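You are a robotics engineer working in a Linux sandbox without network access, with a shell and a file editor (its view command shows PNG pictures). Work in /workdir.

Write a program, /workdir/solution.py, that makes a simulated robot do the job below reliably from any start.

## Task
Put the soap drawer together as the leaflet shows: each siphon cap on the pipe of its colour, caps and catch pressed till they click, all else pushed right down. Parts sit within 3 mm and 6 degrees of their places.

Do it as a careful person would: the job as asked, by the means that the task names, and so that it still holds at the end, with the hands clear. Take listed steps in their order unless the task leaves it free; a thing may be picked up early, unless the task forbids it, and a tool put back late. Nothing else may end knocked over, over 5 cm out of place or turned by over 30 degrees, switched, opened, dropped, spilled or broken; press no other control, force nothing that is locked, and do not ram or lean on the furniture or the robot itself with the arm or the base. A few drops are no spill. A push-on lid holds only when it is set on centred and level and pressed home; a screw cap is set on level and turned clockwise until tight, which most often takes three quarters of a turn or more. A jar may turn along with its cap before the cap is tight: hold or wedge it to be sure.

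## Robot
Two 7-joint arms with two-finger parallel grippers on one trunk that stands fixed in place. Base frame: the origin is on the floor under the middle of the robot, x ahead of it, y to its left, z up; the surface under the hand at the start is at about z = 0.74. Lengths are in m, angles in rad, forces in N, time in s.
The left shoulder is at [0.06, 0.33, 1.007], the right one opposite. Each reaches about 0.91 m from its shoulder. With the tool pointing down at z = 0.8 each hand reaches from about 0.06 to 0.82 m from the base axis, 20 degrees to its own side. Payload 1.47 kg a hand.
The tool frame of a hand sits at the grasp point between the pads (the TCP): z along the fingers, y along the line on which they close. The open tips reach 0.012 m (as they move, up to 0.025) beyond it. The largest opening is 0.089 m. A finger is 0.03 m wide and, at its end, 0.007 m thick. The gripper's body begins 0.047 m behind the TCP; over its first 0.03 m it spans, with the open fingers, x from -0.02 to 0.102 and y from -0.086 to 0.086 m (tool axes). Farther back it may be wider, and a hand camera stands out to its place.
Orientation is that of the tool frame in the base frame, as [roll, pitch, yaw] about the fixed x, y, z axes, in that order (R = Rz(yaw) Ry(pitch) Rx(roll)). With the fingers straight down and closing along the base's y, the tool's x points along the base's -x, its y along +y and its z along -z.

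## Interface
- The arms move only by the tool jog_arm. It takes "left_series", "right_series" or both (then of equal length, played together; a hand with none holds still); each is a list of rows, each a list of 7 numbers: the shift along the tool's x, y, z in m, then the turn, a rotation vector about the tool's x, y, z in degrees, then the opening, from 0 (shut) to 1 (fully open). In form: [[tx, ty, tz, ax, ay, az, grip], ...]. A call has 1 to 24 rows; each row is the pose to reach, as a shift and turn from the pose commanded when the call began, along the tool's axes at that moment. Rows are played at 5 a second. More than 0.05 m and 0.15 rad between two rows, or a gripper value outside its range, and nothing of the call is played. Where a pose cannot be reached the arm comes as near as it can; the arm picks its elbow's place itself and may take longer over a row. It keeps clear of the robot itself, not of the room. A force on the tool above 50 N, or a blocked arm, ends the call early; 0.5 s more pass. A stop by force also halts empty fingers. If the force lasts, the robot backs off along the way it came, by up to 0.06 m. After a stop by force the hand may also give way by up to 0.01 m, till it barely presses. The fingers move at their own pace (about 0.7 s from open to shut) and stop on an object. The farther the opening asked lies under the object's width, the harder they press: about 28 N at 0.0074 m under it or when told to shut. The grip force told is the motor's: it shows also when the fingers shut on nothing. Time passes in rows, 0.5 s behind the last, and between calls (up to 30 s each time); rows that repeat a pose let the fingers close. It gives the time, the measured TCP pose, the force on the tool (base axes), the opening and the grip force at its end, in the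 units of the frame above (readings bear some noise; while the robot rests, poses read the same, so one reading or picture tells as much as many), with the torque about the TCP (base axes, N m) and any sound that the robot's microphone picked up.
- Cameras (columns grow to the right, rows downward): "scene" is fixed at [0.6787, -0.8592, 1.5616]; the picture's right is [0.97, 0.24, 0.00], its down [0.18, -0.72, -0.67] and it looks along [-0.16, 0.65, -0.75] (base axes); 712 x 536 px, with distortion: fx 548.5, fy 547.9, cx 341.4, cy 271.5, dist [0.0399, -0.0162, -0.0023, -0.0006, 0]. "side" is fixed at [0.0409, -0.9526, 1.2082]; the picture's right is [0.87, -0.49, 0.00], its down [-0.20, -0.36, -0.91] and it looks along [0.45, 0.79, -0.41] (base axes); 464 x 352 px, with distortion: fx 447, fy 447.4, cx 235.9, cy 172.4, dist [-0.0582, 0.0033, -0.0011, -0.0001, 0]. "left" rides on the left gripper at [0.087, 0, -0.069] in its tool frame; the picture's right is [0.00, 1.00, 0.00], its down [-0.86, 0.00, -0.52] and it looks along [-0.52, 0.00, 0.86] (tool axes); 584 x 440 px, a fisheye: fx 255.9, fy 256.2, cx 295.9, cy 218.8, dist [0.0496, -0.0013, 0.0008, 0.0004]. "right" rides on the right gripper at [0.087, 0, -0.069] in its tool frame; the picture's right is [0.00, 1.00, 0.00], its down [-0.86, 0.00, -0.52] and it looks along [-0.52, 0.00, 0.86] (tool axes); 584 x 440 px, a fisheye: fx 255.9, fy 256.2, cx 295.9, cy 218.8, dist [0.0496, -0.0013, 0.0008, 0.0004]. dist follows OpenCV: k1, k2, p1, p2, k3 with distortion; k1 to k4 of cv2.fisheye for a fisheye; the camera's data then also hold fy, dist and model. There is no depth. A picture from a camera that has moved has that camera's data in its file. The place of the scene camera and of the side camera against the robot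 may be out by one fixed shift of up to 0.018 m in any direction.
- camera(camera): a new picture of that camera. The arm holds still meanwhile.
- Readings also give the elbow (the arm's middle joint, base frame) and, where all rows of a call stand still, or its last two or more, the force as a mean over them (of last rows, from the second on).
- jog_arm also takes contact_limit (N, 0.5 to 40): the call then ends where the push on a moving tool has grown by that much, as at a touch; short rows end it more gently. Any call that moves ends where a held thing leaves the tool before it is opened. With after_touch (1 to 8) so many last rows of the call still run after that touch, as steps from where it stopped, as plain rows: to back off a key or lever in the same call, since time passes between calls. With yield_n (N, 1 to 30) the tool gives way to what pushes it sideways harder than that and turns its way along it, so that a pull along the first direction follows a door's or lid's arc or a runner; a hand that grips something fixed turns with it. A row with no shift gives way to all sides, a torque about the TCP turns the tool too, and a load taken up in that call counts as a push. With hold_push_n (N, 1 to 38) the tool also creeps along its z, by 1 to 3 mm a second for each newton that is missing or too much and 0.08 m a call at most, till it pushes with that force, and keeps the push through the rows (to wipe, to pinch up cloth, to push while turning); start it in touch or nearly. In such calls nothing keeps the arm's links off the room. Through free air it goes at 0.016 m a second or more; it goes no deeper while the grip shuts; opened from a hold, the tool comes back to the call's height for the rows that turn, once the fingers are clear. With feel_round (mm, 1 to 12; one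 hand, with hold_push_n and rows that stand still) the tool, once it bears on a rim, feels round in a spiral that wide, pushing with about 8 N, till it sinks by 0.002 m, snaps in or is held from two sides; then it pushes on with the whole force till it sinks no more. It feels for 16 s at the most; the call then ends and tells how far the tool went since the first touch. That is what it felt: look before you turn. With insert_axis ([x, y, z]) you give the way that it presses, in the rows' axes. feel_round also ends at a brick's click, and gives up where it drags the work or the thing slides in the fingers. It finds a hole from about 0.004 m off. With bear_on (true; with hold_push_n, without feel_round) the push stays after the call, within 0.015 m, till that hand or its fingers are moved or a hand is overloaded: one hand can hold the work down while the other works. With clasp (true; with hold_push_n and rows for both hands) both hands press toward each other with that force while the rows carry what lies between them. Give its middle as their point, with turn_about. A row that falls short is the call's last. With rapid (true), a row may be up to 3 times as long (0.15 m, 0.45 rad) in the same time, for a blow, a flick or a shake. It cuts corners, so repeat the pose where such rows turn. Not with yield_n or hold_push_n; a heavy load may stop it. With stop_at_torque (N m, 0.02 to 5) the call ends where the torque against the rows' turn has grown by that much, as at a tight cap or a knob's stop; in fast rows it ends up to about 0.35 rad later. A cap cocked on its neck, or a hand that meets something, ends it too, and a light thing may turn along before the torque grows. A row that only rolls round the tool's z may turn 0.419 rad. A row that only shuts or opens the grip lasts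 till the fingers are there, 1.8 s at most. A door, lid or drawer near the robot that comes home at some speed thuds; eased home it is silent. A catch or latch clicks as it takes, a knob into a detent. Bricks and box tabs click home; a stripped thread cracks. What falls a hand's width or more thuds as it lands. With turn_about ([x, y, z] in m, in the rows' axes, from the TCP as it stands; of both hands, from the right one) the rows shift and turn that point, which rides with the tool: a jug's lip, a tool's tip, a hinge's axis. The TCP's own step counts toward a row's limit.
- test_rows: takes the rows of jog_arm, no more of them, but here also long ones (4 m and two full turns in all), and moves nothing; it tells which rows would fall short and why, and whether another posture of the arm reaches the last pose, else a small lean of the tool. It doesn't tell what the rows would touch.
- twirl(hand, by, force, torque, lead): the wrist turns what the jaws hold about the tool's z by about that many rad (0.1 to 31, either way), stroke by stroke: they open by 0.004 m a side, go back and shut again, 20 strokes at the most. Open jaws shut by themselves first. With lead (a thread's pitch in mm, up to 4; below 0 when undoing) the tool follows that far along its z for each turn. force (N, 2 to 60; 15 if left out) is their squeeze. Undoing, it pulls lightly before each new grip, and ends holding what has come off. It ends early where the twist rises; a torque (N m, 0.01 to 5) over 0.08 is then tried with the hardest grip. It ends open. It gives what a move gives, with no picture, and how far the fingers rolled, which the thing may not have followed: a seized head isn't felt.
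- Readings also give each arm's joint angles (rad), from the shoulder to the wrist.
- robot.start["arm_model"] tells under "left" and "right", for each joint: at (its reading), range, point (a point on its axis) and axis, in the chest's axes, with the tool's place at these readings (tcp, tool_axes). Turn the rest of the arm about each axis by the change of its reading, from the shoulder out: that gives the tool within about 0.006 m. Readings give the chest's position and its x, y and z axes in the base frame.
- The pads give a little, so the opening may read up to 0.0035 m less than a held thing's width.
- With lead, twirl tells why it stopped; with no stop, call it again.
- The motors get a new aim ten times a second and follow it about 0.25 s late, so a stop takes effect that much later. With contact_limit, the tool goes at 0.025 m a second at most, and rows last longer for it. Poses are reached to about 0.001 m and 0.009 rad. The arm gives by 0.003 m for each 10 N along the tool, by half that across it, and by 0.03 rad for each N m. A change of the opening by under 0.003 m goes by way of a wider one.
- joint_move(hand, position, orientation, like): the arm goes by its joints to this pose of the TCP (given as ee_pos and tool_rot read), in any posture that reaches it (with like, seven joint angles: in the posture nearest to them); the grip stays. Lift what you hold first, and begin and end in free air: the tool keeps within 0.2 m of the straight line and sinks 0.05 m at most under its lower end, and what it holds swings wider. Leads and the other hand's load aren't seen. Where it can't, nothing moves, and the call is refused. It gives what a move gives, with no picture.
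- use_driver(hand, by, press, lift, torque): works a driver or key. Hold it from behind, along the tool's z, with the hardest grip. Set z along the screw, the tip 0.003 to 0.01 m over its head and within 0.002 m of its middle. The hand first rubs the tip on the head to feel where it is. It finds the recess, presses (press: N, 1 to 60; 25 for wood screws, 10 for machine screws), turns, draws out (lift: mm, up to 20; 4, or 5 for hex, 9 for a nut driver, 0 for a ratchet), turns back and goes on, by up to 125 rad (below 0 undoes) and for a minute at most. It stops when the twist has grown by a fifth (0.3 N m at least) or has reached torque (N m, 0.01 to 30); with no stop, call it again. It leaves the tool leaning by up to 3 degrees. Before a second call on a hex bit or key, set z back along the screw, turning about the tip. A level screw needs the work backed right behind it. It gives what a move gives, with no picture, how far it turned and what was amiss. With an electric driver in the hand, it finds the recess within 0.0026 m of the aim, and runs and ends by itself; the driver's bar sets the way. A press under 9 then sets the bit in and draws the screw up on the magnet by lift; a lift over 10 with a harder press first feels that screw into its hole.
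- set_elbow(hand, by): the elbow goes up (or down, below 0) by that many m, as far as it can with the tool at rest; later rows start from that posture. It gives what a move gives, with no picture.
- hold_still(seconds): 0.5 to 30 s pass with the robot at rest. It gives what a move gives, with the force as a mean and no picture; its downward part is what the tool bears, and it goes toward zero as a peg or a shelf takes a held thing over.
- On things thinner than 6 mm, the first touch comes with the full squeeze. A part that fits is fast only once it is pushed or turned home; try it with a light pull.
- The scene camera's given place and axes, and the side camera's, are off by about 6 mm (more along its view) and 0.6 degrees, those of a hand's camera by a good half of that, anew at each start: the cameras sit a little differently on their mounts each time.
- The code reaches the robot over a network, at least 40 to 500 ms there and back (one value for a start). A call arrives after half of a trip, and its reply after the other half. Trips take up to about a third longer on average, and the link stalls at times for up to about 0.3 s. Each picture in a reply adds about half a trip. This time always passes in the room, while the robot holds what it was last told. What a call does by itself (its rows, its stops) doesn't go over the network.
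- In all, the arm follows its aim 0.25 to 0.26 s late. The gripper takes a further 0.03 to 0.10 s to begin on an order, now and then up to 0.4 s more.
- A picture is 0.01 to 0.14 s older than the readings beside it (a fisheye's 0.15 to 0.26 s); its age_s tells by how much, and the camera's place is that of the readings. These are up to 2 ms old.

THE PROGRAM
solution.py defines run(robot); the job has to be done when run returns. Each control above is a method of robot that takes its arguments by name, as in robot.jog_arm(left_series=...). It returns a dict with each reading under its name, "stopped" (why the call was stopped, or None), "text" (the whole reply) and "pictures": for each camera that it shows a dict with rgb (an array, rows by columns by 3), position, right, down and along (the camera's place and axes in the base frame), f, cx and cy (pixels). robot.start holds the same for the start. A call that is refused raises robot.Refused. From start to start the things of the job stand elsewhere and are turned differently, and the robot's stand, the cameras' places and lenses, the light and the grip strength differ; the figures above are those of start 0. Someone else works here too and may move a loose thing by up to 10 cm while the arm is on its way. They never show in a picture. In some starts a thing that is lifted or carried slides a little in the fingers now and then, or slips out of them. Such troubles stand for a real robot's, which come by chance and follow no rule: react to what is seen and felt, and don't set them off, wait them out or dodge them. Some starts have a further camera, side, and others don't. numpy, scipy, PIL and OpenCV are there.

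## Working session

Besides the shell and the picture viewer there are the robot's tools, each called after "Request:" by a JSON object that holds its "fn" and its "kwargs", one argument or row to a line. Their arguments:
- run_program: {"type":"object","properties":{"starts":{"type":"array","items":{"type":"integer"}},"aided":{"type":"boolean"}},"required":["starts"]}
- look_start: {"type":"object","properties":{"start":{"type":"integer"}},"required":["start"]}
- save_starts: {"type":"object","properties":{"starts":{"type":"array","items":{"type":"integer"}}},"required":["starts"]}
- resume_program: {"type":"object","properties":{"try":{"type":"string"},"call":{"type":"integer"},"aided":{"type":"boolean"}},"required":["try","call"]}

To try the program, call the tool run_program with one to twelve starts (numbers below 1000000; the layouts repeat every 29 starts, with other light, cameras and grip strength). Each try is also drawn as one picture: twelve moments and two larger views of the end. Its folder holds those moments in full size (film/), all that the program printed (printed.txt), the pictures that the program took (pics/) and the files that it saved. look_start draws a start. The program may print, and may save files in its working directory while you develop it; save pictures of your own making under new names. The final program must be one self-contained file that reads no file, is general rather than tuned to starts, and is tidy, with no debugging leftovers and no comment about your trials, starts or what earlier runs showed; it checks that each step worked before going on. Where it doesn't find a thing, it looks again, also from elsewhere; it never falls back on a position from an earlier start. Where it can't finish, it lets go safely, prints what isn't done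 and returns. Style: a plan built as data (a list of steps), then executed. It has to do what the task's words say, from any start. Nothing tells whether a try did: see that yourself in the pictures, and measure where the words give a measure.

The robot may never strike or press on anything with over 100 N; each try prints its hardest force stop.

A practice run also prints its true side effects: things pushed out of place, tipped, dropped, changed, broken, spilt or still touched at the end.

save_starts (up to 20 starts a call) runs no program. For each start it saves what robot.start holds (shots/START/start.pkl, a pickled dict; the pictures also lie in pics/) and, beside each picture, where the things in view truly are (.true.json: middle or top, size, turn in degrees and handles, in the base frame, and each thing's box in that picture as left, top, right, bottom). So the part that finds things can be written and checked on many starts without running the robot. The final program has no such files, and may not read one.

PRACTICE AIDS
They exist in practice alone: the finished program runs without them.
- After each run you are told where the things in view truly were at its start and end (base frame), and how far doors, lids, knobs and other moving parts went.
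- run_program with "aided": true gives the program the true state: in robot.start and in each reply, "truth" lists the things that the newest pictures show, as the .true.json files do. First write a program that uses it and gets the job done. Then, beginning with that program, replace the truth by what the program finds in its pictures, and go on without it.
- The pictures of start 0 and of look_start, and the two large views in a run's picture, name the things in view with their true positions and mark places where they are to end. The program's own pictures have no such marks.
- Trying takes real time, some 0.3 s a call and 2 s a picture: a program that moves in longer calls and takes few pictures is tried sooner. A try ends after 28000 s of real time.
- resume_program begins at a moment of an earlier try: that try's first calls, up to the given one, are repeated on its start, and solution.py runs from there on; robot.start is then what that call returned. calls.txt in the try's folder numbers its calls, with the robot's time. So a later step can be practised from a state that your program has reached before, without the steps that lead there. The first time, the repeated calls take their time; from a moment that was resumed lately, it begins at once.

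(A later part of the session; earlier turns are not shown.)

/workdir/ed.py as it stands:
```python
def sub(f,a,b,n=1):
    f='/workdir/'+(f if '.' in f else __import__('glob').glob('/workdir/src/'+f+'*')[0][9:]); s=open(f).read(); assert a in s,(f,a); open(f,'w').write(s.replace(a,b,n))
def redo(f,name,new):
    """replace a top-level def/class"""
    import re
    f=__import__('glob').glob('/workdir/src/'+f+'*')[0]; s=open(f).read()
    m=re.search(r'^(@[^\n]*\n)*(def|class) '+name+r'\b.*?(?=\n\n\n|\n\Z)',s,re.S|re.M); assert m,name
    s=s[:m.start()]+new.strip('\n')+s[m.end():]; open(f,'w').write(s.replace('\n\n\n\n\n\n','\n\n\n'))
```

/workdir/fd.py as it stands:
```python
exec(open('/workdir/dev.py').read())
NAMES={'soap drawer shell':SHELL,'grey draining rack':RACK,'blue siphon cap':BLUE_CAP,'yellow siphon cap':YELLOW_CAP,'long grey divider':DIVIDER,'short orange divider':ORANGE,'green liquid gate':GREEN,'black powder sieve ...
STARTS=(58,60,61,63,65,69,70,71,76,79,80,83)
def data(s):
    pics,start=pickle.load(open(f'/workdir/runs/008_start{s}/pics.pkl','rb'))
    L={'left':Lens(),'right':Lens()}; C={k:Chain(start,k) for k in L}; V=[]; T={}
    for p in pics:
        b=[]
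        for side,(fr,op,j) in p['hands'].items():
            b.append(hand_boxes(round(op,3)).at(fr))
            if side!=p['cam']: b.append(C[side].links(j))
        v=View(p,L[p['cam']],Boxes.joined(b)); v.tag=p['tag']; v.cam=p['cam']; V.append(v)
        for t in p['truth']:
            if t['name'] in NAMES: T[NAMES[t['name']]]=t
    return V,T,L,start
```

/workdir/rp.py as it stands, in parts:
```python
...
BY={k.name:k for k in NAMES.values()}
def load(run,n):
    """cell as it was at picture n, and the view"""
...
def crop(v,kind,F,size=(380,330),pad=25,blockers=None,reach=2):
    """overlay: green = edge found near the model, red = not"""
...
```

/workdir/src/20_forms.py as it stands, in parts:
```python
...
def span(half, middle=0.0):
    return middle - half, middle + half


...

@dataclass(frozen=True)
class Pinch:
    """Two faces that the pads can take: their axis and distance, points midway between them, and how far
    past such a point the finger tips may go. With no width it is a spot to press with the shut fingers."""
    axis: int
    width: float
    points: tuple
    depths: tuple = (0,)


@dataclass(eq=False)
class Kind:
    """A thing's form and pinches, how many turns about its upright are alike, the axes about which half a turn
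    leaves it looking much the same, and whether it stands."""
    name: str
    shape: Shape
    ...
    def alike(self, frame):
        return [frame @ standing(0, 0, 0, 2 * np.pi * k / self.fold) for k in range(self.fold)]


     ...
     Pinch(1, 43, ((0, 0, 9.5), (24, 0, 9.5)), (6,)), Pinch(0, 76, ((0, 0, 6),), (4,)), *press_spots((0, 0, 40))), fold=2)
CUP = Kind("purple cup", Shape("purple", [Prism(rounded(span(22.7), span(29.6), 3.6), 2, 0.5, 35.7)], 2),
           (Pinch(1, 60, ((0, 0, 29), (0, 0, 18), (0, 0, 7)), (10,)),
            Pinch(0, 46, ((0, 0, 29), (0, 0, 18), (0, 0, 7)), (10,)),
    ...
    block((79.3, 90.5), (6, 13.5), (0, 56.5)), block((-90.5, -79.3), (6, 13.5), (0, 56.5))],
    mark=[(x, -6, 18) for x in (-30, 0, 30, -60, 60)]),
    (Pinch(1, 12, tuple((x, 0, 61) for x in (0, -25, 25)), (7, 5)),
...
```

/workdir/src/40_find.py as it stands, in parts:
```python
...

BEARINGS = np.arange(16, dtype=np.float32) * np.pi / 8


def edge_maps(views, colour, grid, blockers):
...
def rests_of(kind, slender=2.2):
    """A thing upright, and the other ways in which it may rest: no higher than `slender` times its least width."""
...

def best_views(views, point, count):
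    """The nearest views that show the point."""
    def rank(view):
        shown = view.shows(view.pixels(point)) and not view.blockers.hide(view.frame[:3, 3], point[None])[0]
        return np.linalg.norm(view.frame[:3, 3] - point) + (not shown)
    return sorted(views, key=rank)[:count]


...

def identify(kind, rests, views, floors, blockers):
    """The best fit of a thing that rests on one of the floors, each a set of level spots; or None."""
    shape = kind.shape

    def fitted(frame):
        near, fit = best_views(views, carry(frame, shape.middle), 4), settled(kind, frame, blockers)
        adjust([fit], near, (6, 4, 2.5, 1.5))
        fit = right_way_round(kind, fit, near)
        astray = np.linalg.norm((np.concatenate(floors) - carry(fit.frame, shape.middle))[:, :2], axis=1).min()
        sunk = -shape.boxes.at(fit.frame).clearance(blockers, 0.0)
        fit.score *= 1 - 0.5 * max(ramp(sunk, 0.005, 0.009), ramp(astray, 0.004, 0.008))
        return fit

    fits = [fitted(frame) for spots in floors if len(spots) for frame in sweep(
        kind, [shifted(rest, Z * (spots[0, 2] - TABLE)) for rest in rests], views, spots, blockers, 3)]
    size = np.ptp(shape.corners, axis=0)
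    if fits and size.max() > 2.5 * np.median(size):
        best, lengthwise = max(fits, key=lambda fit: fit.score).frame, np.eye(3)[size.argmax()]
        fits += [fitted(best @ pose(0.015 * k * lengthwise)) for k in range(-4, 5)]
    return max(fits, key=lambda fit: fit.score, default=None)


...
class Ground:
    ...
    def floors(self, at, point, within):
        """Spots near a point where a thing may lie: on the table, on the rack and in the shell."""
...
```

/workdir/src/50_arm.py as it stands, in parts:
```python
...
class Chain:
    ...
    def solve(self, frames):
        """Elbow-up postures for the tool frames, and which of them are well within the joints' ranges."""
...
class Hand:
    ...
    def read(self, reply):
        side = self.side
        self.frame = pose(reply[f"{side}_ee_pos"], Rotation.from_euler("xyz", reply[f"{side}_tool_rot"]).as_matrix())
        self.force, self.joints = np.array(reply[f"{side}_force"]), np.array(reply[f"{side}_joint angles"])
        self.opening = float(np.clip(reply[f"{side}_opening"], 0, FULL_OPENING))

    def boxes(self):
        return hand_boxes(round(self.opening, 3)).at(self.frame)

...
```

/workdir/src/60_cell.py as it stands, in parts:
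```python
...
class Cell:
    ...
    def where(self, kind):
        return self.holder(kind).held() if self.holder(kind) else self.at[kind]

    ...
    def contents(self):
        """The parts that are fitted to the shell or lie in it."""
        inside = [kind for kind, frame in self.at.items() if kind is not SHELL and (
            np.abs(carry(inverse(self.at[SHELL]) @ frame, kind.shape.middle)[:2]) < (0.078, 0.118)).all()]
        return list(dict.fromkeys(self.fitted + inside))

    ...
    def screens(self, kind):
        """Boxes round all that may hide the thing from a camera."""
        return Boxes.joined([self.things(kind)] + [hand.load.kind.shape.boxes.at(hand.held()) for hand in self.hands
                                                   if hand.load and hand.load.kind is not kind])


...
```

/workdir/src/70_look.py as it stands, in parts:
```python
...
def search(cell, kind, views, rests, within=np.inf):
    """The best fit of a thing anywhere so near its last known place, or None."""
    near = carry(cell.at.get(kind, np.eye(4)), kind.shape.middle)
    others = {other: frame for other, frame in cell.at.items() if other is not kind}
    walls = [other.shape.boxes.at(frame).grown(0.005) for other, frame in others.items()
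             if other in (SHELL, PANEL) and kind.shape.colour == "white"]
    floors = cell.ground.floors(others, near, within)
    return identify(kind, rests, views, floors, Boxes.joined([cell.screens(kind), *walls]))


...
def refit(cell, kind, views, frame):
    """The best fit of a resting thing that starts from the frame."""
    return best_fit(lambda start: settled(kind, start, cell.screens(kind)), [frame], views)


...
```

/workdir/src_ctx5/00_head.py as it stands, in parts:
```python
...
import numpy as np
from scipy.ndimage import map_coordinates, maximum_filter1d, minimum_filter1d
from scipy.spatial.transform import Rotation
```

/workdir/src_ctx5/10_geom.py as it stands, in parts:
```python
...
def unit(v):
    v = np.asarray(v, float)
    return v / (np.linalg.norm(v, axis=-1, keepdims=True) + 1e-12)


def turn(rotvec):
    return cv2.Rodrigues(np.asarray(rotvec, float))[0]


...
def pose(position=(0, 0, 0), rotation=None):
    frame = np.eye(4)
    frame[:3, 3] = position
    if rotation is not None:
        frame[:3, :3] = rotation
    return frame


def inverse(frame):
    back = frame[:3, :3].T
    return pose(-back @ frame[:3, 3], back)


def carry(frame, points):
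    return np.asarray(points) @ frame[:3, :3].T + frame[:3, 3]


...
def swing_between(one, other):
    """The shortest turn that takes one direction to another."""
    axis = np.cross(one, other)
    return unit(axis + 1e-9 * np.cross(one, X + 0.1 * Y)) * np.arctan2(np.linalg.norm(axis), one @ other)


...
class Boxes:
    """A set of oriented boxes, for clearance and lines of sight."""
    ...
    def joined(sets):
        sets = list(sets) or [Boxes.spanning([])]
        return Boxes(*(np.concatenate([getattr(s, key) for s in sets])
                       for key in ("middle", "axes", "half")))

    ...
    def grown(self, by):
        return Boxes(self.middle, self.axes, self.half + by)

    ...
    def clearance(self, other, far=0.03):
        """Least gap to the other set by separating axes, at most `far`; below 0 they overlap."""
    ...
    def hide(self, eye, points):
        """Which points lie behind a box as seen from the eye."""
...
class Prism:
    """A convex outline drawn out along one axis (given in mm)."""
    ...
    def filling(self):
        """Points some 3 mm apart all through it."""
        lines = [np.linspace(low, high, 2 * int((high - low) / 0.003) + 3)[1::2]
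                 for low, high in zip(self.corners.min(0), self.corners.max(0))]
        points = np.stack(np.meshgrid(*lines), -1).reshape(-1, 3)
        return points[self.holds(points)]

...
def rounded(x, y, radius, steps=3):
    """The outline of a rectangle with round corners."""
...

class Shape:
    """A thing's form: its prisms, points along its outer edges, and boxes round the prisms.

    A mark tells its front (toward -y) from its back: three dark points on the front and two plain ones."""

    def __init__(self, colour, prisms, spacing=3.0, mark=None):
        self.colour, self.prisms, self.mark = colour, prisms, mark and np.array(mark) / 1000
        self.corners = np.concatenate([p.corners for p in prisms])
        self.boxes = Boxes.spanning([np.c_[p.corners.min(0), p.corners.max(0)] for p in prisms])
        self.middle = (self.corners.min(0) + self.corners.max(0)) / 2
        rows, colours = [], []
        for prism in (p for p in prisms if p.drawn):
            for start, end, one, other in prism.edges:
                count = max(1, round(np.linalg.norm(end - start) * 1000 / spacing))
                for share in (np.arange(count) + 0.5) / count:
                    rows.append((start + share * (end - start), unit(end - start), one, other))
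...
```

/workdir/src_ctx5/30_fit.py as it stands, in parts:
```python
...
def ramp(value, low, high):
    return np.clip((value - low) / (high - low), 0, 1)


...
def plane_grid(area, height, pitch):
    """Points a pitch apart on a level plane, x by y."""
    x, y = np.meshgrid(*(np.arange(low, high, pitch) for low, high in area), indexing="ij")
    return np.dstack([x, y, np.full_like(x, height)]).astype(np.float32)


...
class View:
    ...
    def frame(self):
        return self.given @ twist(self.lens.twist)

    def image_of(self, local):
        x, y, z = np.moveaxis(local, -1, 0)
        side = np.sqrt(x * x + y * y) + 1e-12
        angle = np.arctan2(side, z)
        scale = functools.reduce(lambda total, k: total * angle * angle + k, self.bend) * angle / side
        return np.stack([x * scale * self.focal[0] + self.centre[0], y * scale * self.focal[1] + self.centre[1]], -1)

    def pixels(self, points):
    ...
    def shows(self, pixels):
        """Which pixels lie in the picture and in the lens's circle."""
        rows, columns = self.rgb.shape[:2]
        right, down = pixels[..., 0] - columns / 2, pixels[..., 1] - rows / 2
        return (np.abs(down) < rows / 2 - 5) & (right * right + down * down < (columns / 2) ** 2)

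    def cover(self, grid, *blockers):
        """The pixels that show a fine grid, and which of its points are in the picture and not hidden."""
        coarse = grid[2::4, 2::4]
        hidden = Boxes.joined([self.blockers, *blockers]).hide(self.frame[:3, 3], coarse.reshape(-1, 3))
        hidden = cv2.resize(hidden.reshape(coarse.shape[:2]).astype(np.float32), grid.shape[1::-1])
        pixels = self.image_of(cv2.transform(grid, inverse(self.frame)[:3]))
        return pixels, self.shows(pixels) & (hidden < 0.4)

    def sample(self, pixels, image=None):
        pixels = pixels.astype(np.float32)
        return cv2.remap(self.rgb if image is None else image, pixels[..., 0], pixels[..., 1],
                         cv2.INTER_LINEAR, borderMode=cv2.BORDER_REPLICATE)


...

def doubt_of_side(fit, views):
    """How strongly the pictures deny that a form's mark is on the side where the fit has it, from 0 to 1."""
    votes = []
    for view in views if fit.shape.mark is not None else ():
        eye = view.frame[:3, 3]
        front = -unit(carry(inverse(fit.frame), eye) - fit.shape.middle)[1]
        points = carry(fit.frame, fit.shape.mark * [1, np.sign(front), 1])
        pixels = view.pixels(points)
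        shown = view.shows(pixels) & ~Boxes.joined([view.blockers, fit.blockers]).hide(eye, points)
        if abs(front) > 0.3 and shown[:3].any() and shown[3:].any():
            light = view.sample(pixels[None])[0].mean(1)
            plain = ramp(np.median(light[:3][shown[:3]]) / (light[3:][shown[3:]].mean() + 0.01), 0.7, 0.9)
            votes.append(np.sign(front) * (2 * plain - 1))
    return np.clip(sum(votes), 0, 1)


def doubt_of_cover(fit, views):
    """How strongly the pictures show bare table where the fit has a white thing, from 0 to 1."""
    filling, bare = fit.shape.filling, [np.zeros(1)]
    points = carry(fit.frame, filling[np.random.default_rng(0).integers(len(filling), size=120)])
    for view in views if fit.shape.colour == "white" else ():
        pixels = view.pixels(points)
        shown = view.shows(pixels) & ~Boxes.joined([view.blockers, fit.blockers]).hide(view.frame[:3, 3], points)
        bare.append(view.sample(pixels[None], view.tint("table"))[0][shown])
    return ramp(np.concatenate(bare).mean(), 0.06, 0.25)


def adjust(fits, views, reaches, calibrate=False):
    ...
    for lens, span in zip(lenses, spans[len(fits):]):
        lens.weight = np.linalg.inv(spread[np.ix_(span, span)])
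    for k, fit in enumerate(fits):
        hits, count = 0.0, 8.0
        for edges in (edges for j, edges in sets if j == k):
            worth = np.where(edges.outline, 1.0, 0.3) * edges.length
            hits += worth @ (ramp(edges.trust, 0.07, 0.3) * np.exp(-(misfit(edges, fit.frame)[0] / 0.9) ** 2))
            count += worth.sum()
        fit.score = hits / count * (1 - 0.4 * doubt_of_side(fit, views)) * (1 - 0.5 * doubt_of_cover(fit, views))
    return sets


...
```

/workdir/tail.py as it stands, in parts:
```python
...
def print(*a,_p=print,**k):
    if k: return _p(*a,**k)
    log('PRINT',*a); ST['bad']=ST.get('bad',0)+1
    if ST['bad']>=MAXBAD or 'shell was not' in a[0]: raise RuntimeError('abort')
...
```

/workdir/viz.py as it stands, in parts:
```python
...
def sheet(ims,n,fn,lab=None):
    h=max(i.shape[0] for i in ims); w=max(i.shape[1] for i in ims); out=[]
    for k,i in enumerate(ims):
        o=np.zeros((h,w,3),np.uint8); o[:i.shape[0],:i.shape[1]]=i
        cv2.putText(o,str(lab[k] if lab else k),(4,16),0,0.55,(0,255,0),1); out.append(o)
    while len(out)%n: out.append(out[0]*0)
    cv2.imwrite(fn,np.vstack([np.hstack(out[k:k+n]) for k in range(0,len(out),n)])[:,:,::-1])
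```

```bash
cd /workdir; cat > e4.py <<'E'
from ed import *
sub('00','from scipy.ndimage import map_coordinates, maximum_filter1d, minimum_filter1d','from scipy.ndimage import label, map_coordinates, maximum_filter1d, minimum_filter1d')
sub('30','''    def image_of(self, local):
        x, y, z = np.moveaxis(local, -1, 0)
        side = np.sqrt(x * x + y * y) + 1e-12
        angle = np.arctan2(side, z)
        scale = functools.reduce(lambda total, k: total * angle * angle + k, self.bend) * angle / side
        return np.stack([x * scale * self.focal[0] + self.centre[0], y * scale * self.focal[1] + self.centre[1]], -1)
''','''    def bent(self, angle):
        return functools.reduce(lambda total, k: total * angle * angle + k, self.bend) * angle

    def image_of(self, local):
        x, y, z = np.moveaxis(local, -1, 0)
        side = np.sqrt(x * x + y * y) + 1e-12
        scale = self.bent(np.arctan2(side, z)) / side
        return np.stack([x * scale * self.focal[0] + self.centre[0], y * scale * self.focal[1] + self.centre[1]], -1)

    def rays(self, pixels):
        flat, angles = (pixels - self.centre) / self.focal, np.linspace(0, 1.5, 150)
        angle = np.interp(np.linalg.norm(flat, axis=1), self.bent(angles), angles)
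        return np.c_[unit(flat) * np.sin(angle)[:, None], np.cos(angle)] @ self.frame[:3, :3].T
''')
sub('40','''def best_views(''','''def clouds(colour, views, spots, blockers):
    """The largest clouds of points over the spots at which the views agree on a colour."""
    grid = plane_grid(np.c_[spots.min(0) - 0.03, spots.max(0) + 0.03][:2], TABLE, 0.004)
    layers = np.array([grid + np.float32(height * Z) for height in np.arange(0.002, 0.08, 0.005)])
    hits, seen = np.zeros((2, *layers.shape[:3]), np.float32)
    for view, k in itertools.product(views, range(len(layers))):
        pixels, shown = view.cover(layers[k], blockers)
        hits[k] += shown * view.sample(pixels, view.tint(colour))
        seen[k] += shown
    labels, _ = label(hits > np.maximum(1.3, 0.6 * seen), np.ones((3, 3, 3)))
    sizes = np.bincount(labels.ravel())[1:]
    return [layers[labels == k + 1] for k in np.argsort(-sizes)[:2] if sizes[k] > max(10, 0.1 * sizes.max())]


def touching_planes(shape, view, cloud):
    """Planes through the camera (outward normal, offset) all round the patch of colour that shows a cloud."""
    eye, pixels = view.frame[:3, 3], view.pixels(cloud)
    patches, _ = label(view.tint(shape.colour) > 0.5)
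    own = patches[tuple(np.rint(pixels[view.shows(pixels)]).astype(int).clip(0, np.array(patches.shape[::-1]) - 1).T[::-1])]
    sight = cloud.mean(0) - eye
    axes = turn(swing_between(Z, unit(sight)))
    rays = view.rays(np.argwhere(np.isin(patches, own[own > 0]))[:, ::-1]) @ axes
    flat = rays[:, :2] / rays[:, 2:].clip(0.01)
    flat = flat[np.linalg.norm(flat, axis=1) * np.linalg.norm(sight) < 0.65 * np.linalg.norm(np.ptp(shape.corners, axis=0))]
    if len(flat) < 20:
        return np.zeros((0, 4))
    ways = np.c_[np.cos(BEARINGS), np.sin(BEARINGS)]
    normals = unit(np.c_[ways, -(flat @ ways.T).max(0)]) @ axes.T
    return np.c_[normals, normals @ eye]


def tumbles(kind, views, cloud, count=8):
    """The likeliest frames, turned any way, in which a thing fills the patches of colour that show a cloud."""
    shape, chance = kind.shape, np.random.default_rng(0)
    planes = np.concatenate([touching_planes(shape, view, cloud) for view in views])
    if len(planes) <= len(BEARINGS):
        return []
    normals, offsets = np.r_[planes[:, :3], [-Z]], np.r_[planes[:, 3], -TABLE]
    corners = (shape.corners - shape.middle).astype(np.float32)

    def rated(rotations):
        wanted = offsets - ((normals @ rotations).astype(np.float32) @ corners.T).max(2)
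        weight = np.ones_like(wanted)
        for _ in range(5):
            weighted = normals.T * weight[:, None]
            middles = np.linalg.solve(weighted @ normals, weighted @ wanted[..., None])[..., 0]
            beyond = (middles @ normals.T - wanted) / 0.002
            beyond[:, -1] = 3 * beyond[:, -1].clip(0)
            share = np.where(beyond[:, :-1] > 0, 0.4, 1.0)
            weight = np.c_[share / (1 + beyond[:, :-1] ** 2), 9 * (beyond[:, -1] > 0)]
        return (share * np.log1p(beyond[:, :-1] ** 2)).sum(1) + beyond[:, -1] ** 2, middles

    rotations, frames = Rotation.from_quat(chance.normal(size=(3000, 4))).as_matrix(), []
    costs, _ = rated(rotations)
    for _ in range(count):
        first = best = rotations[costs.argmin()]
        for spread in (0.15, 0.1, 0.06, 0.03):
            near = best @ Rotation.from_rotvec(np.r_[[0 * Z], spread * chance.normal(size=(40, 3))]).as_matrix()
            near_costs, middles = rated(near)
            best, middle = near[near_costs.argmin()], middles[near_costs.argmin()]
        frames.append(pose(middle - best @ shape.middle, best))
        for same in kind.alike(pose(rotation=first)) + kind.alike(pose(rotation=best)):
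            costs[(rotations * same[:3, :3]).sum((1, 2)) > 1 + 2 * np.cos(0.6)] = np.inf
    return frames


def best_views(''')
sub('40','''def identify(kind, rests, views, floors, blockers):
    """The best fit of a thing that rests on one of the floors, each a set of level spots; or None."""
''','''def identify(kind, rests, views, floors, blockers, tumbled):
    """The best fit of a thing that rests on one of the floors, each a set of level spots, or has tumbled; or None."""
''')
sub('40','''    size = np.ptp(shape.corners, axis=0)
    if fits''','''    for cloud in clouds(shape.colour, views, np.concatenate(floors), blockers) if tumbled else ():
        fits += map(fitted, tumbles(kind, best_views(views, cloud.mean(0), 4), cloud))
    size = np.ptp(shape.corners, axis=0)
    if fits''')
sub('70','Boxes.joined([cell.screens(kind), *walls]))','Boxes.joined([cell.screens(kind), *walls]), kind.shape.colour != "white")')
E
python e4.py; cat > t8.py <<'E'
# tumble finder alone on logged two-view sets
exec(open('/workdir/rp.py').read())
import re
for run in sys.argv[1:]:
    L=[l for l in open('/workdir/runs/'+run+'/log.txt')]; out=[]; t0=time.time(); done={}
    for l in L:
        m=re.search(r'refit (.*?) ([lr]\d+(,[lr]\d+)+) (\d\.\d\d)',l)
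        if not m: continue
        kind=BY[m.group(1)]
        if kind.shape.colour=='white' or float(m.group(4))<0.25 or done.get(kind,0)>2: continue
        done[kind]=done.get(kind,0)+1
        ns=[int(t[1:]) for t in m.group(2).split(',')]; cv={n:load(run,n) for n in ns}; c=cv[max(ns)][0]; V=[cv[n][1] for n in ns]
        for v in V: v.lens=c.hands[v.tag[0]=='r'].lens
        ref=refit(c,kind,V,c.at[kind]); others={k:F for k,F in c.at.items() if k is not kind}
        f=identify(kind,[],V,c.ground.floors(others,c.at[kind][:3,3],0.14),c.screens(kind),True)
        tag=kind.name.split()[0][:3]+('*' if kind in c.contents() else '')
        if f is None: out.append(tag+' NONE'); continue
        d=np.linalg.norm(carry(f.frame-ref.frame,kind.shape.middle))*1000; a=np.degrees(np.arccos(min(1,f.frame[:3,2]@ref.frame[:3,2])) if kind.fold>2 else min(gap(s,ref.frame)[1] for s in kind.alike(f.frame)))
        out.append(tag+(' ok' if d<2.5 and a<8 else ' %s d%.0f a%.0f %.2f/%.2f'%(m.group(2),d,a,f.score,ref.score)))
    print(run,'%.0fs'%(time.time()-t0),' | '.join(out),flush=True)
E
sed -i 's/    fits = \[fitted(frame) for spots in floors if len(spots) for/    fits = [fitted(frame) for spots in floors if len(spots) and rests for/' src/40_find.py
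(python t8.py 011_start87 012_start123 > o1.txt 2>&1 &); python t8.py 012_start137 012_start141 > o2.txt 2>&1; sleep 10; cat o1.txt o2.txt
```

```text
011_start87 14s blu ok | blu* ok | yel ok | yel* ok | ora ok | ora ok | ora* r48,r49 d5 a169 0.43/0.52 | gre ok | gre ok | gre* r55,r56 d4 a176 0.77/0.75 | bla r63,r62 d9 a127 0.26/0.54 | bla* r66,r67 d58 a73 0.16/0.58 | bla* r68,r69 d40 a163 0.21/0.64 | pur r71,r70 d0 a179 0.55/0.51 | pur* ok | pur* r76,r77 d0 a179 0.78/0.80 | tea ok | tea* ok | red ok | red* r90,r91 d1 a8 0.53/0.53
012_start123 13s blu ok | blu* ok | yel ok | yel* ok | ora ok | ora ok | ora* ok | gre ok | gre ok | gre* ok | bla r58,r57 d53 a78 0.11/0.35 | bla* r61,r62 d52 a164 0.10/0.43 | bla* r63,r64 d63 a66 0.11/0.52 | pur ok | pur* r76,r77 d1 a177 0.57/0.55 | tea ok | tea* ok | red ok | red ok | red ok
012_start137 13s blu ok | blu* ok | yel ok | yel* ok | ora ok | ora ok | ora* l50,l51 d2 a180 0.72/0.71 | gre ok | gre ok | gre* r57,r58 d0 a180 0.64/0.68 | bla r60,r59 d13 a137 0.21/0.49 | bla* r63,r64 d77 a77 0.08/0.35 | bla* r65,r66 d56 a2 0.25/0.37 | pur r71,r70 d0 a179 0.59/0.57 | pur* r74,r75 d0 a180 0.54/0.52 | tea ok | tea* ok | red ok | red ok | red* ok
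012_start141 12s blu ok | blu* ok | yel ok | yel* ok | ora l50,l51 d3 a1 0.50/0.50 | ora l52,l50,l51 d3 a0 0.58/0.58 | ora* r55,r56 d2 a180 0.50/0.56 | gre ok | gre ok | gre* ok | bla r69,r68 d15 a154 0.23/0.51 | bla* r72,r73 d52 a163 0.20/0.27 | bla* r74,r75 d79 a83 0.12/0.36 | pur r77,r76 d1 a177 0.59/0.48 | pur* r80,r81 d0 a180 0.65/0.62 | tea ok | tea* ok | red ok | red ok | red* ok
```

```bash
cd /workdir; cat > t.py <<'E'
exec(open('/workdir/rp.py').read())
ims=[]
for run,ns in (('011_start87',(62,63,68)),('012_start123',(57,58,63)),('012_start137',(59,60)),('012_start141',(68,69))):
    for n in ns:
        c,v=load(run,n); p=v.pixels(carry(c.where(SIEVE),SIEVE.shape.middle)).astype(int); x0,y0=max(0,p[0]-75),max(0,p[1]-75)
        a=v.raw['rgb'][y0:y0+150,x0:x0+150]; b=(v.tint('black')[y0:y0+150,x0:x0+150,None].repeat(3,2)*255).astype(np.uint8)
        ims.append(np.hstack([a,b]))
sheet(ims,4,'v/a.png')
ims=[]
for run,ns in (('011_start87',(70,71,76)),('012_start137',(70,71,74)),('012_start141',(76,77))):
    for n in ns:
        c,v=load(run,n); ims.append(crop(v,CUP,c.where(CUP),size=(300,300),pad=8))
sheet(ims,4,'v/b.png')
E
python t.py
```

```text
(no output)
```

View /workdir/v/a.png

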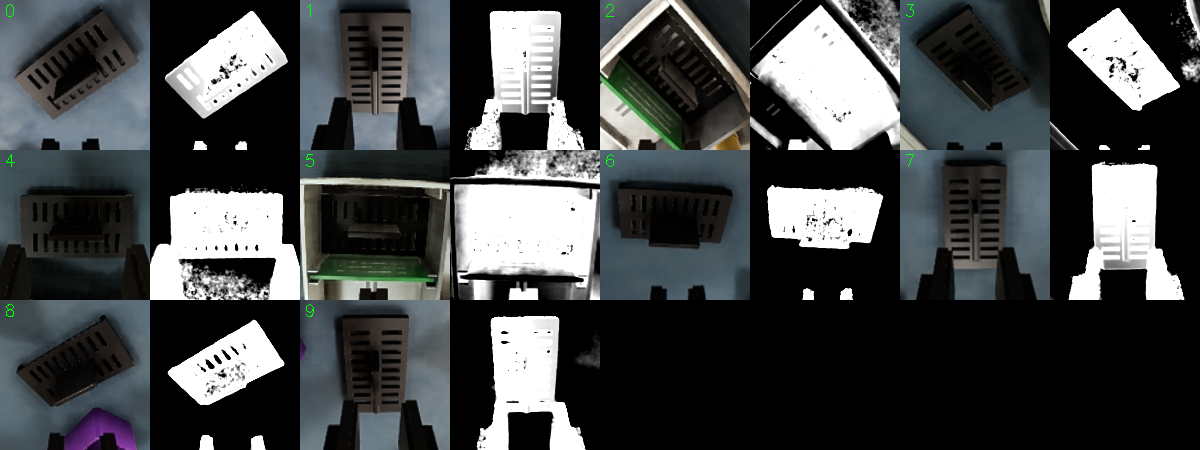

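View /workdir/v/b.png

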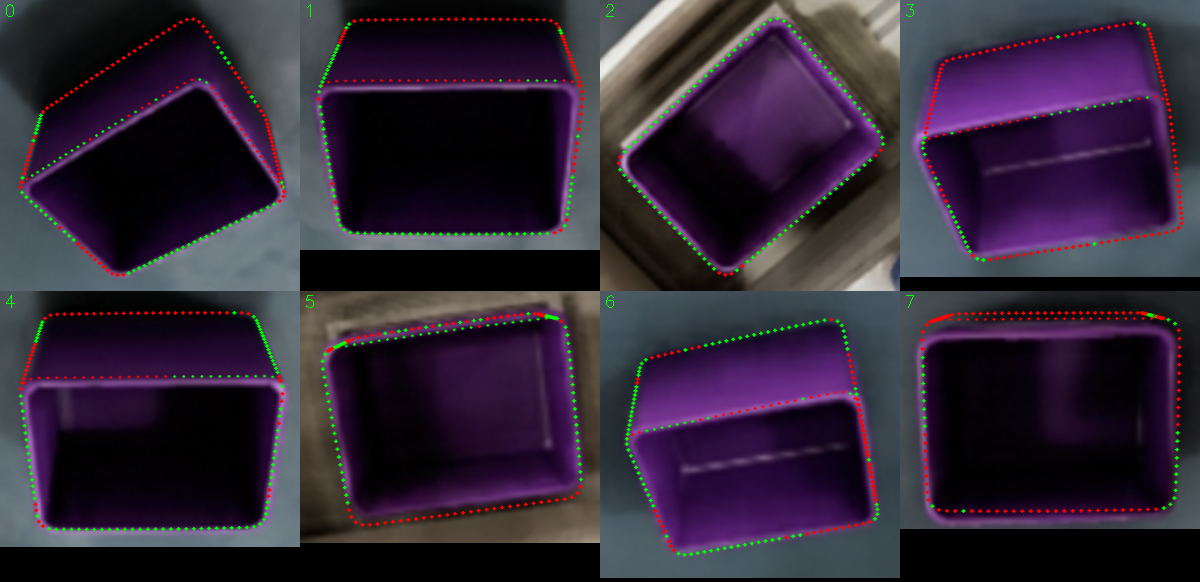

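```bash
cd /workdir; cat > t.py <<'E'
exec(open('/workdir/rp.py').read())
import re
inside=np.array([(x,y,35.7) for x in (-14,0,14) for y in (-20,0,20)])/1000
rim=np.array([(x,y,35.7) for x in (-21.6,21.6) for y in (-15,0,15)]+[(x,y,35.7) for y in (-28.5,28.5) for x in (-10,10)])/1000
for d in sorted(glob.glob('/workdir/runs/01[12]_*')):
    run=d.split('/')[-1]; out=[]
    for l in open(d+'/log.txt'):
        m=re.search(r'refit purple cup ([lr]\d+(,[lr]\d+)*) (\d\.\d\d)',l)
        if not m or float(m.group(3))<0.25 or len(out)>6: continue
        ns=[int(t[1:]) for t in m.group(1).split(',')]; cv={n:load(run,n) for n in ns}; c=cv[max(ns)][0]; V=[cv[n][1] for n in ns]
        f=refit(c,CUP,V,c.at[CUP])
        for v in V:
            a,b=[v.sample(v.pixels(carry(f.frame,P))[None])[0].mean(1) for P in (inside,rim)]
            out.append('%.2f/%.2f'%(np.median(a)/(b.mean()+.01),np.percentile(a,25)/(b.mean()+.01)))
    print(run,*out)
E
python t.py
```

```text
011_start103 0.50/0.24 0.06/0.05 0.06/0.05 0.50/0.24 0.23/0.12 0.42/0.09
011_start109 0.32/0.28 0.19/0.02 0.17/0.02 0.32/0.31 0.17/0.11 0.42/0.27 0.28/0.04 0.51/0.27
011_start87 0.03/0.02 0.02/0.01 0.03/0.01 0.03/0.02 0.29/0.07 0.25/0.04 0.26/0.07 0.21/0.03
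011_start95
012_start118
012_start119
012_start123 0.35/0.08 0.19/0.02 0.19/0.02 0.37/0.10 0.27/0.03 0.39/0.07
012_start127 0.37/0.26 0.34/0.11 0.46/0.18 0.34/0.25 0.51/0.35 0.06/0.03 0.06/0.03 0.47/0.31
012_start128
012_start134 0.40/0.27 1.32/1.06 1.04/0.97 0.21/0.11 0.81/0.64 0.03/0.01 0.03/0.01 0.20/0.10 0.81/0.64
012_start137 0.39/0.36 0.14/0.10 0.14/0.10 0.37/0.33 0.41/0.23 0.10/0.02 0.10/0.02 0.41/0.22
012_start141 0.57/0.49 0.10/0.06 0.08/0.06 0.51/0.45 0.23/0.04 0.40/0.24
```

```bash
cd /workdir; cat > e5.py <<'E'
from ed import *
sub('10','''class Shape:
    """A thing's form: its prisms, points along its outer edges, and boxes round the prisms.

    A mark tells its front (toward -y) from its back: three dark points on the front and two plain ones."""

    def __init__(self, colour, prisms, spacing=3.0, mark=None):
        self.colour, self.prisms, self.mark = colour, prisms, mark and np.array(mark) / 1000
''','''@dataclass
class Mark:
    """Tells the face that looks one way from its opposite: some points of it (mm) are darker than some plain ones."""
    facing: np.ndarray
    dark: list
    plain: list
    weight: float


class Shape:
    """A thing's form: its prisms, points along its outer edges, and boxes round the prisms."""

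    def __init__(self, colour, prisms, spacing=3.0, mark=None):
        self.colour, self.prisms, self.mark = colour, prisms, mark
''')
sub('20','mark=[(x, -6, 18) for x in (-30, 0, 30, -60, 60)]),','mark=Mark(-Y, [(x, -6, 18) for x in (-30, 0, 30)], [(-60, -6, 18), (60, -6, 18)], 0.4)),')
sub('20','''CUP = Kind("purple cup", Shape("purple", [Prism(rounded(span(22.7), span(29.6), 3.6), 2, 0.5, 35.7)], 2),
''','''CUP_MOUTH = Mark(Z, [(x, y, 35.7) for x in (-14, 0, 14) for y in (-20, 0, 20)],
                 [(s * x, s * y, 35.7) for s in (-1, 1) for x, y in ((21.6, -15), (21.6, 15), (-10, 28.5), (10, 28.5))], 0.15)
CUP = Kind("purple cup", Shape("purple", [Prism(rounded(span(22.7), span(29.6), 3.6), 2, 0.5, 35.7)], 2, CUP_MOUTH),
''')
redo('30','doubt_of_side','''
def doubt_of_side(fit, views):
    """How much it counts against a fit that the pictures do not show the form's mark on its side."""
    mark, middle, votes = fit.shape.mark, fit.shape.middle, 0.0
    if mark is None:
        return 0.0
    marked, dark = np.array(mark.dark + mark.plain) / 1000, np.arange(len(mark.dark + mark.plain)) < len(mark.dark)
    opposite = marked - 2 * np.outer((marked - middle) @ mark.facing, mark.facing)
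    for view in views:
        eye = view.frame[:3, 3]
        front = unit(carry(inverse(fit.frame), eye) - middle) @ mark.facing
        points = carry(fit.frame, marked if front > 0 else opposite)
        pixels = view.pixels(points)
        shown = view.shows(pixels) & ~Boxes.joined([view.blockers, fit.blockers]).hide(eye, points)
        if abs(front) > 0.3 and shown[dark].any() and shown[~dark].any():
            light = view.sample(pixels[None])[0].mean(1)
            plain = ramp(np.median(light[shown & dark]) / (light[shown & ~dark].mean() + 0.01), 0.7, 0.9)
            votes += np.sign(front) * (2 * plain - 1)
    return mark.weight * np.clip(votes, 0, 1)
''')
sub('30','(1 - 0.4 * doubt_of_side(fit, views)) * (1 - 0.5 * doubt_of_cover(fit, views))','(1 - doubt_of_side(fit, views)) * (1 - doubt_of_cover(fit, views))')
sub('30','''    """How strongly the pictures show bare table where the fit has a white thing, from 0 to 1."""''','''    """How much it counts against a fit that the pictures show bare table where it has a white thing."""''')
sub('30','return ramp(np.concatenate(bare).mean(), 0.06, 0.25)','return 0.5 * ramp(np.concatenate(bare).mean(), 0.06, 0.25)')
redo('40','touching_planes','''
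def touching_planes(shape, view, cloud):
    """Planes through the camera (outward normal, offset) all round the patch of colour that shows a cloud."""
    eye, size = view.frame[:3, 3], np.linalg.norm(np.ptp(shape.corners, axis=0))
    patches, _ = label(view.tint(shape.colour) > 0.5)
    own = map_coordinates(patches, view.pixels(cloud).T[::-1], order=0)
    rays = view.rays(np.argwhere(np.isin(patches, own[own > 0]))[:, ::-1])
    sight = cloud.mean(0) - eye
    spots = rays * np.linalg.norm(sight)
    rays = rays[(np.linalg.norm(spots - sight, axis=1) < 0.65 * size) & ~view.blockers.grown(0.002).hide(eye, eye + spots)]
    if len(rays) < 20:
        return np.zeros((0, 4))
    axes, ways = turn(swing_between(Z, unit(sight))), np.c_[np.cos(BEARINGS), np.sin(BEARINGS)]
    local = rays @ axes
    normals = unit(np.c_[ways, -(local[:, :2] / local[:, 2:] @ ways.T).max(0)]) @ axes.T
    return np.c_[normals, normals @ eye]
''')
sub('40','''        fit.score *= 1 - 0.5 * max(ramp(sunk, 0.005, 0.009), ramp(astray, 0.004, 0.008))
''','''        fit.score *= 1 - 0.5 * max(ramp(sunk, 0.005, 0.009), ramp(astray, 0.004, 0.008), 0.15 * (fit.frame[2, 2] < -0.7))
''')
E
python e5.py; (python t8.py 011_start87 012_start123 012_start134 > o1.txt 2>&1 &); python t8.py 012_start137 012_start141 012_start127 > o2.txt 2>&1; sleep 5; cat o1.txt o2.txt; ./L 011_start95 105 22
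cat > t.py <<'E'
exec(open('/workdir/rp.py').read())
cv=[load('011_start95',n) for n in (47,48,49,50)]; c=cv[-1][0]; V=[v for _,v in cv]
for v in V: v.lens=c.hands[v.tag[0]=='r'].lens
for m in (2,3,4):
    t0=time.time(); f=search(c,ORANGE,V[:m],rests_of(ORANGE),0.14); print(m,f and (f.score,carry(f.frame,ORANGE.shape.middle),f.frame[2,:3]),time.time()-t0)
print([cc.truth.get(ORANGE) for cc,_ in cv][0])
sheet([crop(v,ORANGE,f.frame,size=(300,300),blockers=f.blockers) for v in V],4,'v/a.png')
E
python t.py
```

```text
011_start87 14s blu ok | blu* ok | yel ok | yel* ok | ora ok | ora ok | ora* r48,r49 d5 a169 0.41/0.52 | gre ok | gre ok | gre* ok | bla ok | bla* r66,r67 d47 a34 0.18/0.58 | bla* r68,r69 d43 a150 0.18/0.64 | pur ok | pur* ok | pur* ok | tea ok | tea* ok | red ok | red* r90,r91 d1 a8 0.53/0.53
012_start123 12s blu ok | blu* ok | yel ok | yel* ok | ora ok | ora ok | ora* ok | gre ok | gre ok | gre* ok | bla r58,r57 d27 a130 0.08/0.35 | bla* r61,r62 d77 a70 0.07/0.43 | bla* r63,r64 d72 a83 0.15/0.52 | pur ok | pur* ok | tea ok | tea* ok | red ok | red ok | red ok
012_start134 13s blu ok | blu* ok | yel ok | yel* ok | ora ok | ora ok | ora* r41,r42 d3 a176 0.57/0.57 | gre ok | gre ok | gre* l48,l49 d3 a180 0.65/0.70 | bla ok | bla* r59,r60 d62 a92 0.11/0.56 | pur r63,r64 d17 a118 0.65/0.25 | pur ok | pur ok | tea ok | tea* ok | red ok | red ok | red* r82,r83 d1 a9 0.48/0.51
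012_start137 13s blu ok | blu* ok | yel ok | yel* ok | ora ok | ora ok | ora* ok | gre ok | gre ok | gre* r57,r58 d0 a180 0.63/0.68 | bla ok | bla* r63,r64 d58 a148 0.10/0.35 | bla* r65,r66 d54 a23 0.22/0.37 | pur ok | pur* ok | tea ok | tea* ok | red ok | red ok | red* ok
012_start141 14s blu ok | blu* ok | yel ok | yel* ok | ora l50,l51 d3 a1 0.50/0.50 | ora l52,l50,l51 d3 a0 0.58/0.58 | ora* r55,r56 d4 a3 0.47/0.56 | gre ok | gre ok | gre* ok | bla ok | bla* r72,r73 d51 a133 0.06/0.27 | bla* r74,r75 d55 a143 0.11/0.36 | pur r77,r76 d9 a118 0.55/0.48 | pur* ok | tea ok | tea* ok | red ok | red ok | red* ok
012_start127 11s blu ok | blu* ok | yel ok | yel* r27,r28 d22 a111 0.24/0.57 | ora ok | ora ok | ora* ok | gre ok | gre ok | gre ok | bla r66,r65 d3 a2 0.39/0.38 | bla ok | bla ok | pur ok | pur ok | pur* r86,r87 d19 a116 0.38/0.27
 233   370   insert orange divider [l w3 o10 t0 c0.29]
 238   380    ~ jog_arm stopped in row 11 (left hand): the held thing left the tool; the commanded pose is now the measured one {}
 238   380    TROUBLE the orange divider slipped out of the fingers
 238   380   locate orange divider
 243   387    refit orange divider r47 0.04  d [ 3.2 -0.1 -0.1] 9.3deg err [ 36. -65.  -5.]
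 243   387    search orange divider ('0.44', '[523.7  90.8 741.4] r[-126.7    2.6  126.4]') [0.54, 0.047, 0.769]
 246   391    refit orange divider r47,l48 0.03  d [-0.5  0.1  0. ] 0.0deg err [-41.  45. -28.]
 246   391    search orange divider ('0.26', '[523.7  76.  743.7] r[ 92.3  53.4 -89.3]') [0.54, 0.047, 0.769]
 251   398    refit orange divider l48,l49 0.16  d [-1.9 -3.1  0.1] 7.4deg err [-27.   4. -26.]
 251   398    search orange divider ('0.20', '[549.8  61.5 744.2] r[ 91.1  52.6 -90.2]') [0.54, 0.047, 0.769]
 254   402    refit orange divider l49,l50 0.15  d [ 4.  -3.9  1.6] 9.0deg err [-21.   3. -24.]
 254   402    survey
 280   425    search orange divider ('0.29', '[538.2  20.7 744.5] r[-70.5  68.8  70.5]') [0.54, 0.047, 0.769]
 283   431    refit orange divider r58,l59 0.19 alt1 d [2.4 1.5 0.8] 4.7deg err [ -2.  -1. -24.]
 283   431    search orange divider ('0.23', '[572.4  75.8 771.4] r[ 69.6 -67.6 -68.4]') [0.54, 0.047, 0.769]
 286   437    refit orange divider l59,l60 0.11  d [ 1.4 -4.1 -0.7] 3.4deg err [10. 25.  2.]
 286   437    search orange divider ('0.21', '[528.5  65.2 743.8] r[ 38.8  84.4 -37.7]') [0.54, 0.047, 0.769]
 286   437    TROUBLE the orange divider was not found
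 286   437   locate orange divider
 289   441    refit orange divider l61 0.00  d [0. 0. 0.] 0.0deg err [ 8. 28.  3.]
 289   441    search orange divider ('0.37', '[547.6  65.3 741.4] r[-113.8   25.   113.6]') [0.54, 0.047, 0.769]
 292   445    refit orange divider l61,l62 0.09  d [-0.2  0.  -0.2] 0.2deg err [-14.  28. -28.]
2 (np.float64(0.5427196212644594), array([0.54 , 0.047, 0.769]), array([-0.792, -0.496,  0.356])) 1.5692801475524902
3 (np.float64(0.48990674659544337), array([0.54 , 0.046, 0.768]), array([-0.763, -0.505,  0.403])) 2.125028371810913
4 (np.float64(0.49285005383849123), array([0.54 , 0.047, 0.768]), array([0.776, 0.505, 0.378])) 1.5760624408721924
{'name': 'short orange divider', 'centre': [0.54, 0.047, 0.769], 'size': [0.068, 0.003, 0.048], 'yaw': -140.0, 'tilt': 66, 'foot_top_z': [0.742, 0.796]}
```

View /workdir/v/a.png

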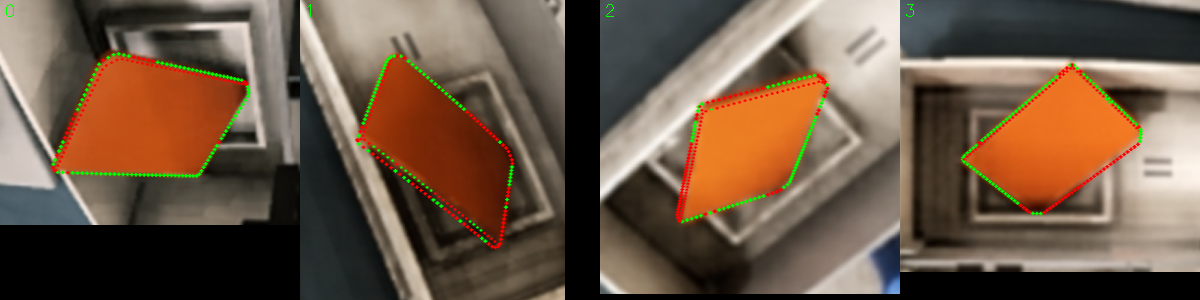

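```bash
cd /workdir; grep -n -B1 -A6 "locate purple" runs/012_start134/log.txt | cut -c1-150 | head -24; cat > e6.py <<'E'
from ed import *
sub('40','''BEARINGS = np.arange(16, dtype=np.float32) * np.pi / 8
''','''BEARINGS = np.arange(16, dtype=np.float32) * np.pi / 8
COMPASS = np.c_[np.cos(BEARINGS), np.sin(BEARINGS)]
''')
sub('40','''    axes, ways = turn(swing_between(Z, unit(sight))), np.c_[np.cos(BEARINGS), np.sin(BEARINGS)]
    local = rays @ axes
    normals = unit(np.c_[ways, -(local[:, :2] / local[:, 2:] @ ways.T).max(0)]) @ axes.T
''','''    axes = turn(swing_between(Z, unit(sight)))
    local = rays @ axes
    normals = unit(np.c_[COMPASS, -(local[:, :2] / local[:, 2:] @ COMPASS.T).max(0)]) @ axes.T
''')
sub('40','''def identify(''','''def doubt_of_rest(shape, frame, blockers):
    """How much it counts against a frame that the thing would be sunk in others, topple or stand on its head."""
    corners, free = carry(frame, shape.corners), shape.boxes.at(frame).clearance(blockers)
    feet = (corners - carry(frame, shape.filling.mean(0)))[corners[:, 2] < TABLE + 0.005, :2]
    topples = free > 0.004 and (not len(feet) or (feet @ COMPASS.T).max(0).min() < -0.003)
    return max(0.5 * ramp(-free, 0.005, 0.009), 0.3 * topples, 0.08 * (frame[2, 2] < 0.9))


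def identify(''')
sub('40','''        sunk = -shape.boxes.at(fit.frame).clearance(blockers, 0.0)
        fit.score *= 1 - 0.5 * max(ramp(sunk, 0.005, 0.009), ramp(astray, 0.004, 0.008), 0.15 * (fit.frame[2, 2] < -0.7))
''','''        fit.score *= 1 - max(doubt_of_rest(shape, fit.frame, blockers), 0.5 * ramp(astray, 0.004, 0.008))
''')
sub('40','topple or stand on its head','topple or be not upright')
E
python e6.py; (python t8.py 012_start134 > o1.txt 2>&1 &); python t8.py 012_start141 > o2.txt 2>&1; sleep 3; cat o1.txt o2.txt;  cat > t.py <<'E'
exec(open('/workdir/rp.py').read())
ims=[]
for run,ns in (('012_start134',(63,64)),('012_start141',(76,77))):
    cv=[load(run,n) for n in ns]; c=cv[-1][0]; V=[v for _,v in cv]
    for v in V: v.lens=c.hands[v.tag[0]=='r'].lens
    f=search(c,CUP,V,rests_of(CUP),0.14); print(f.score,carry(f.frame,CUP.shape.middle),f.frame[2,:3],c.truth.get(CUP))
    ims+=[crop(v,CUP,f.frame,size=(300,300),blockers=f.blockers) for v in V]
sheet(ims,4,'v/a.png')
E
python t.py
```

```text
160- 366   610  carry_out
161: 366   610   locate purple cup
162- 369   613    refit purple cup r61 0.72  d [-2.   1.5 -0. ] 0.0deg err [ 1. -1.  0.]
163- 369   613   seize purple cup [r w60 o76 t12 c0.37]
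164- 372   617    refit purple cup r62 0.03  d [-0.1  1.  -0. ] 0.5deg err [94.  3.  0.]
165- 372   617    TROUBLE the purple cup is no longer where it was seen
166- 372   617   PRINT purple cup: the purple cup is no longer where it was seen
167: 372   617   locate purple cup
168- 375   619    refit purple cup r63 0.00  d [ 0.  0. -0.] 0.0deg err [94.  2.  0.]
169- 375   619    search purple cup ('0.76', '[ 691.8 -172.7  770.5] r[ 66.  -75.  -74.2]') [0.686, -0.171, 0.758]
170- 378   623    refit purple cup r63,r64 0.25  d [-0.  0.  0.] 0.0deg err [-12.   1.  12.]
171- 378   623    search purple cup ('0.64', '[ 686.4 -171.   740.3] r[  0.    0.  173.2]') [0.686, -0.171, 0.758]
172- 381   628    refit purple cup r64,r65 0.59  d [-0.  -0.7 -0.3] 0.0deg err [ 0. -1.  0.]
173- 381   628   seize purple cup [r w60 o76 t0 c0.00]
012_start134 15s blu ok | blu* ok | yel ok | yel* ok | ora ok | ora ok | ora* r41,r42 d3 a176 0.56/0.57 | gre ok | gre ok | gre* l48,l49 d3 a180 0.65/0.70 | bla ok | bla* r59,r60 d62 a92 0.11/0.56 | pur r63,r64 d17 a118 0.65/0.25 | pur ok | pur ok | tea ok | tea* ok | red ok | red ok | red* r82,r83 d1 a9 0.48/0.51
012_start141 14s blu ok | blu* ok | yel ok | yel* ok | ora l50,l51 d3 a1 0.50/0.50 | ora l52,l50,l51 d3 a0 0.58/0.58 | ora* r55,r56 d4 a3 0.47/0.56 | gre ok | gre ok | gre* ok | bla ok | bla* r72,r73 d46 a145 0.05/0.27 | bla* r74,r75 d55 a143 0.08/0.36 | pur r77,r76 d9 a118 0.50/0.48 | pur* ok | tea ok | tea* ok | red ok | red ok | red* ok
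0.652075181307878 [ 0.686 -0.171  0.759] [0.056 0.019 0.998] {'name': 'purple gel cup', 'centre': [0.686, -0.171, 0.758], 'size': [0.046, 0.06, 0.036], 'yaw': -7.0, 'tilt': 0, 'foot_top_z': [0.74, 0.776]}
0.5860594712939861 [ 0.841 -0.306  0.759] [-1.     0.     0.018] {'name': 'purple gel cup', 'centre': [0.842, -0.305, 0.758], 'size': [0.046, 0.06, 0.036], 'yaw': -146.0, 'tilt': 0, 'foot_top_z': [0.74, 0.776]}
```

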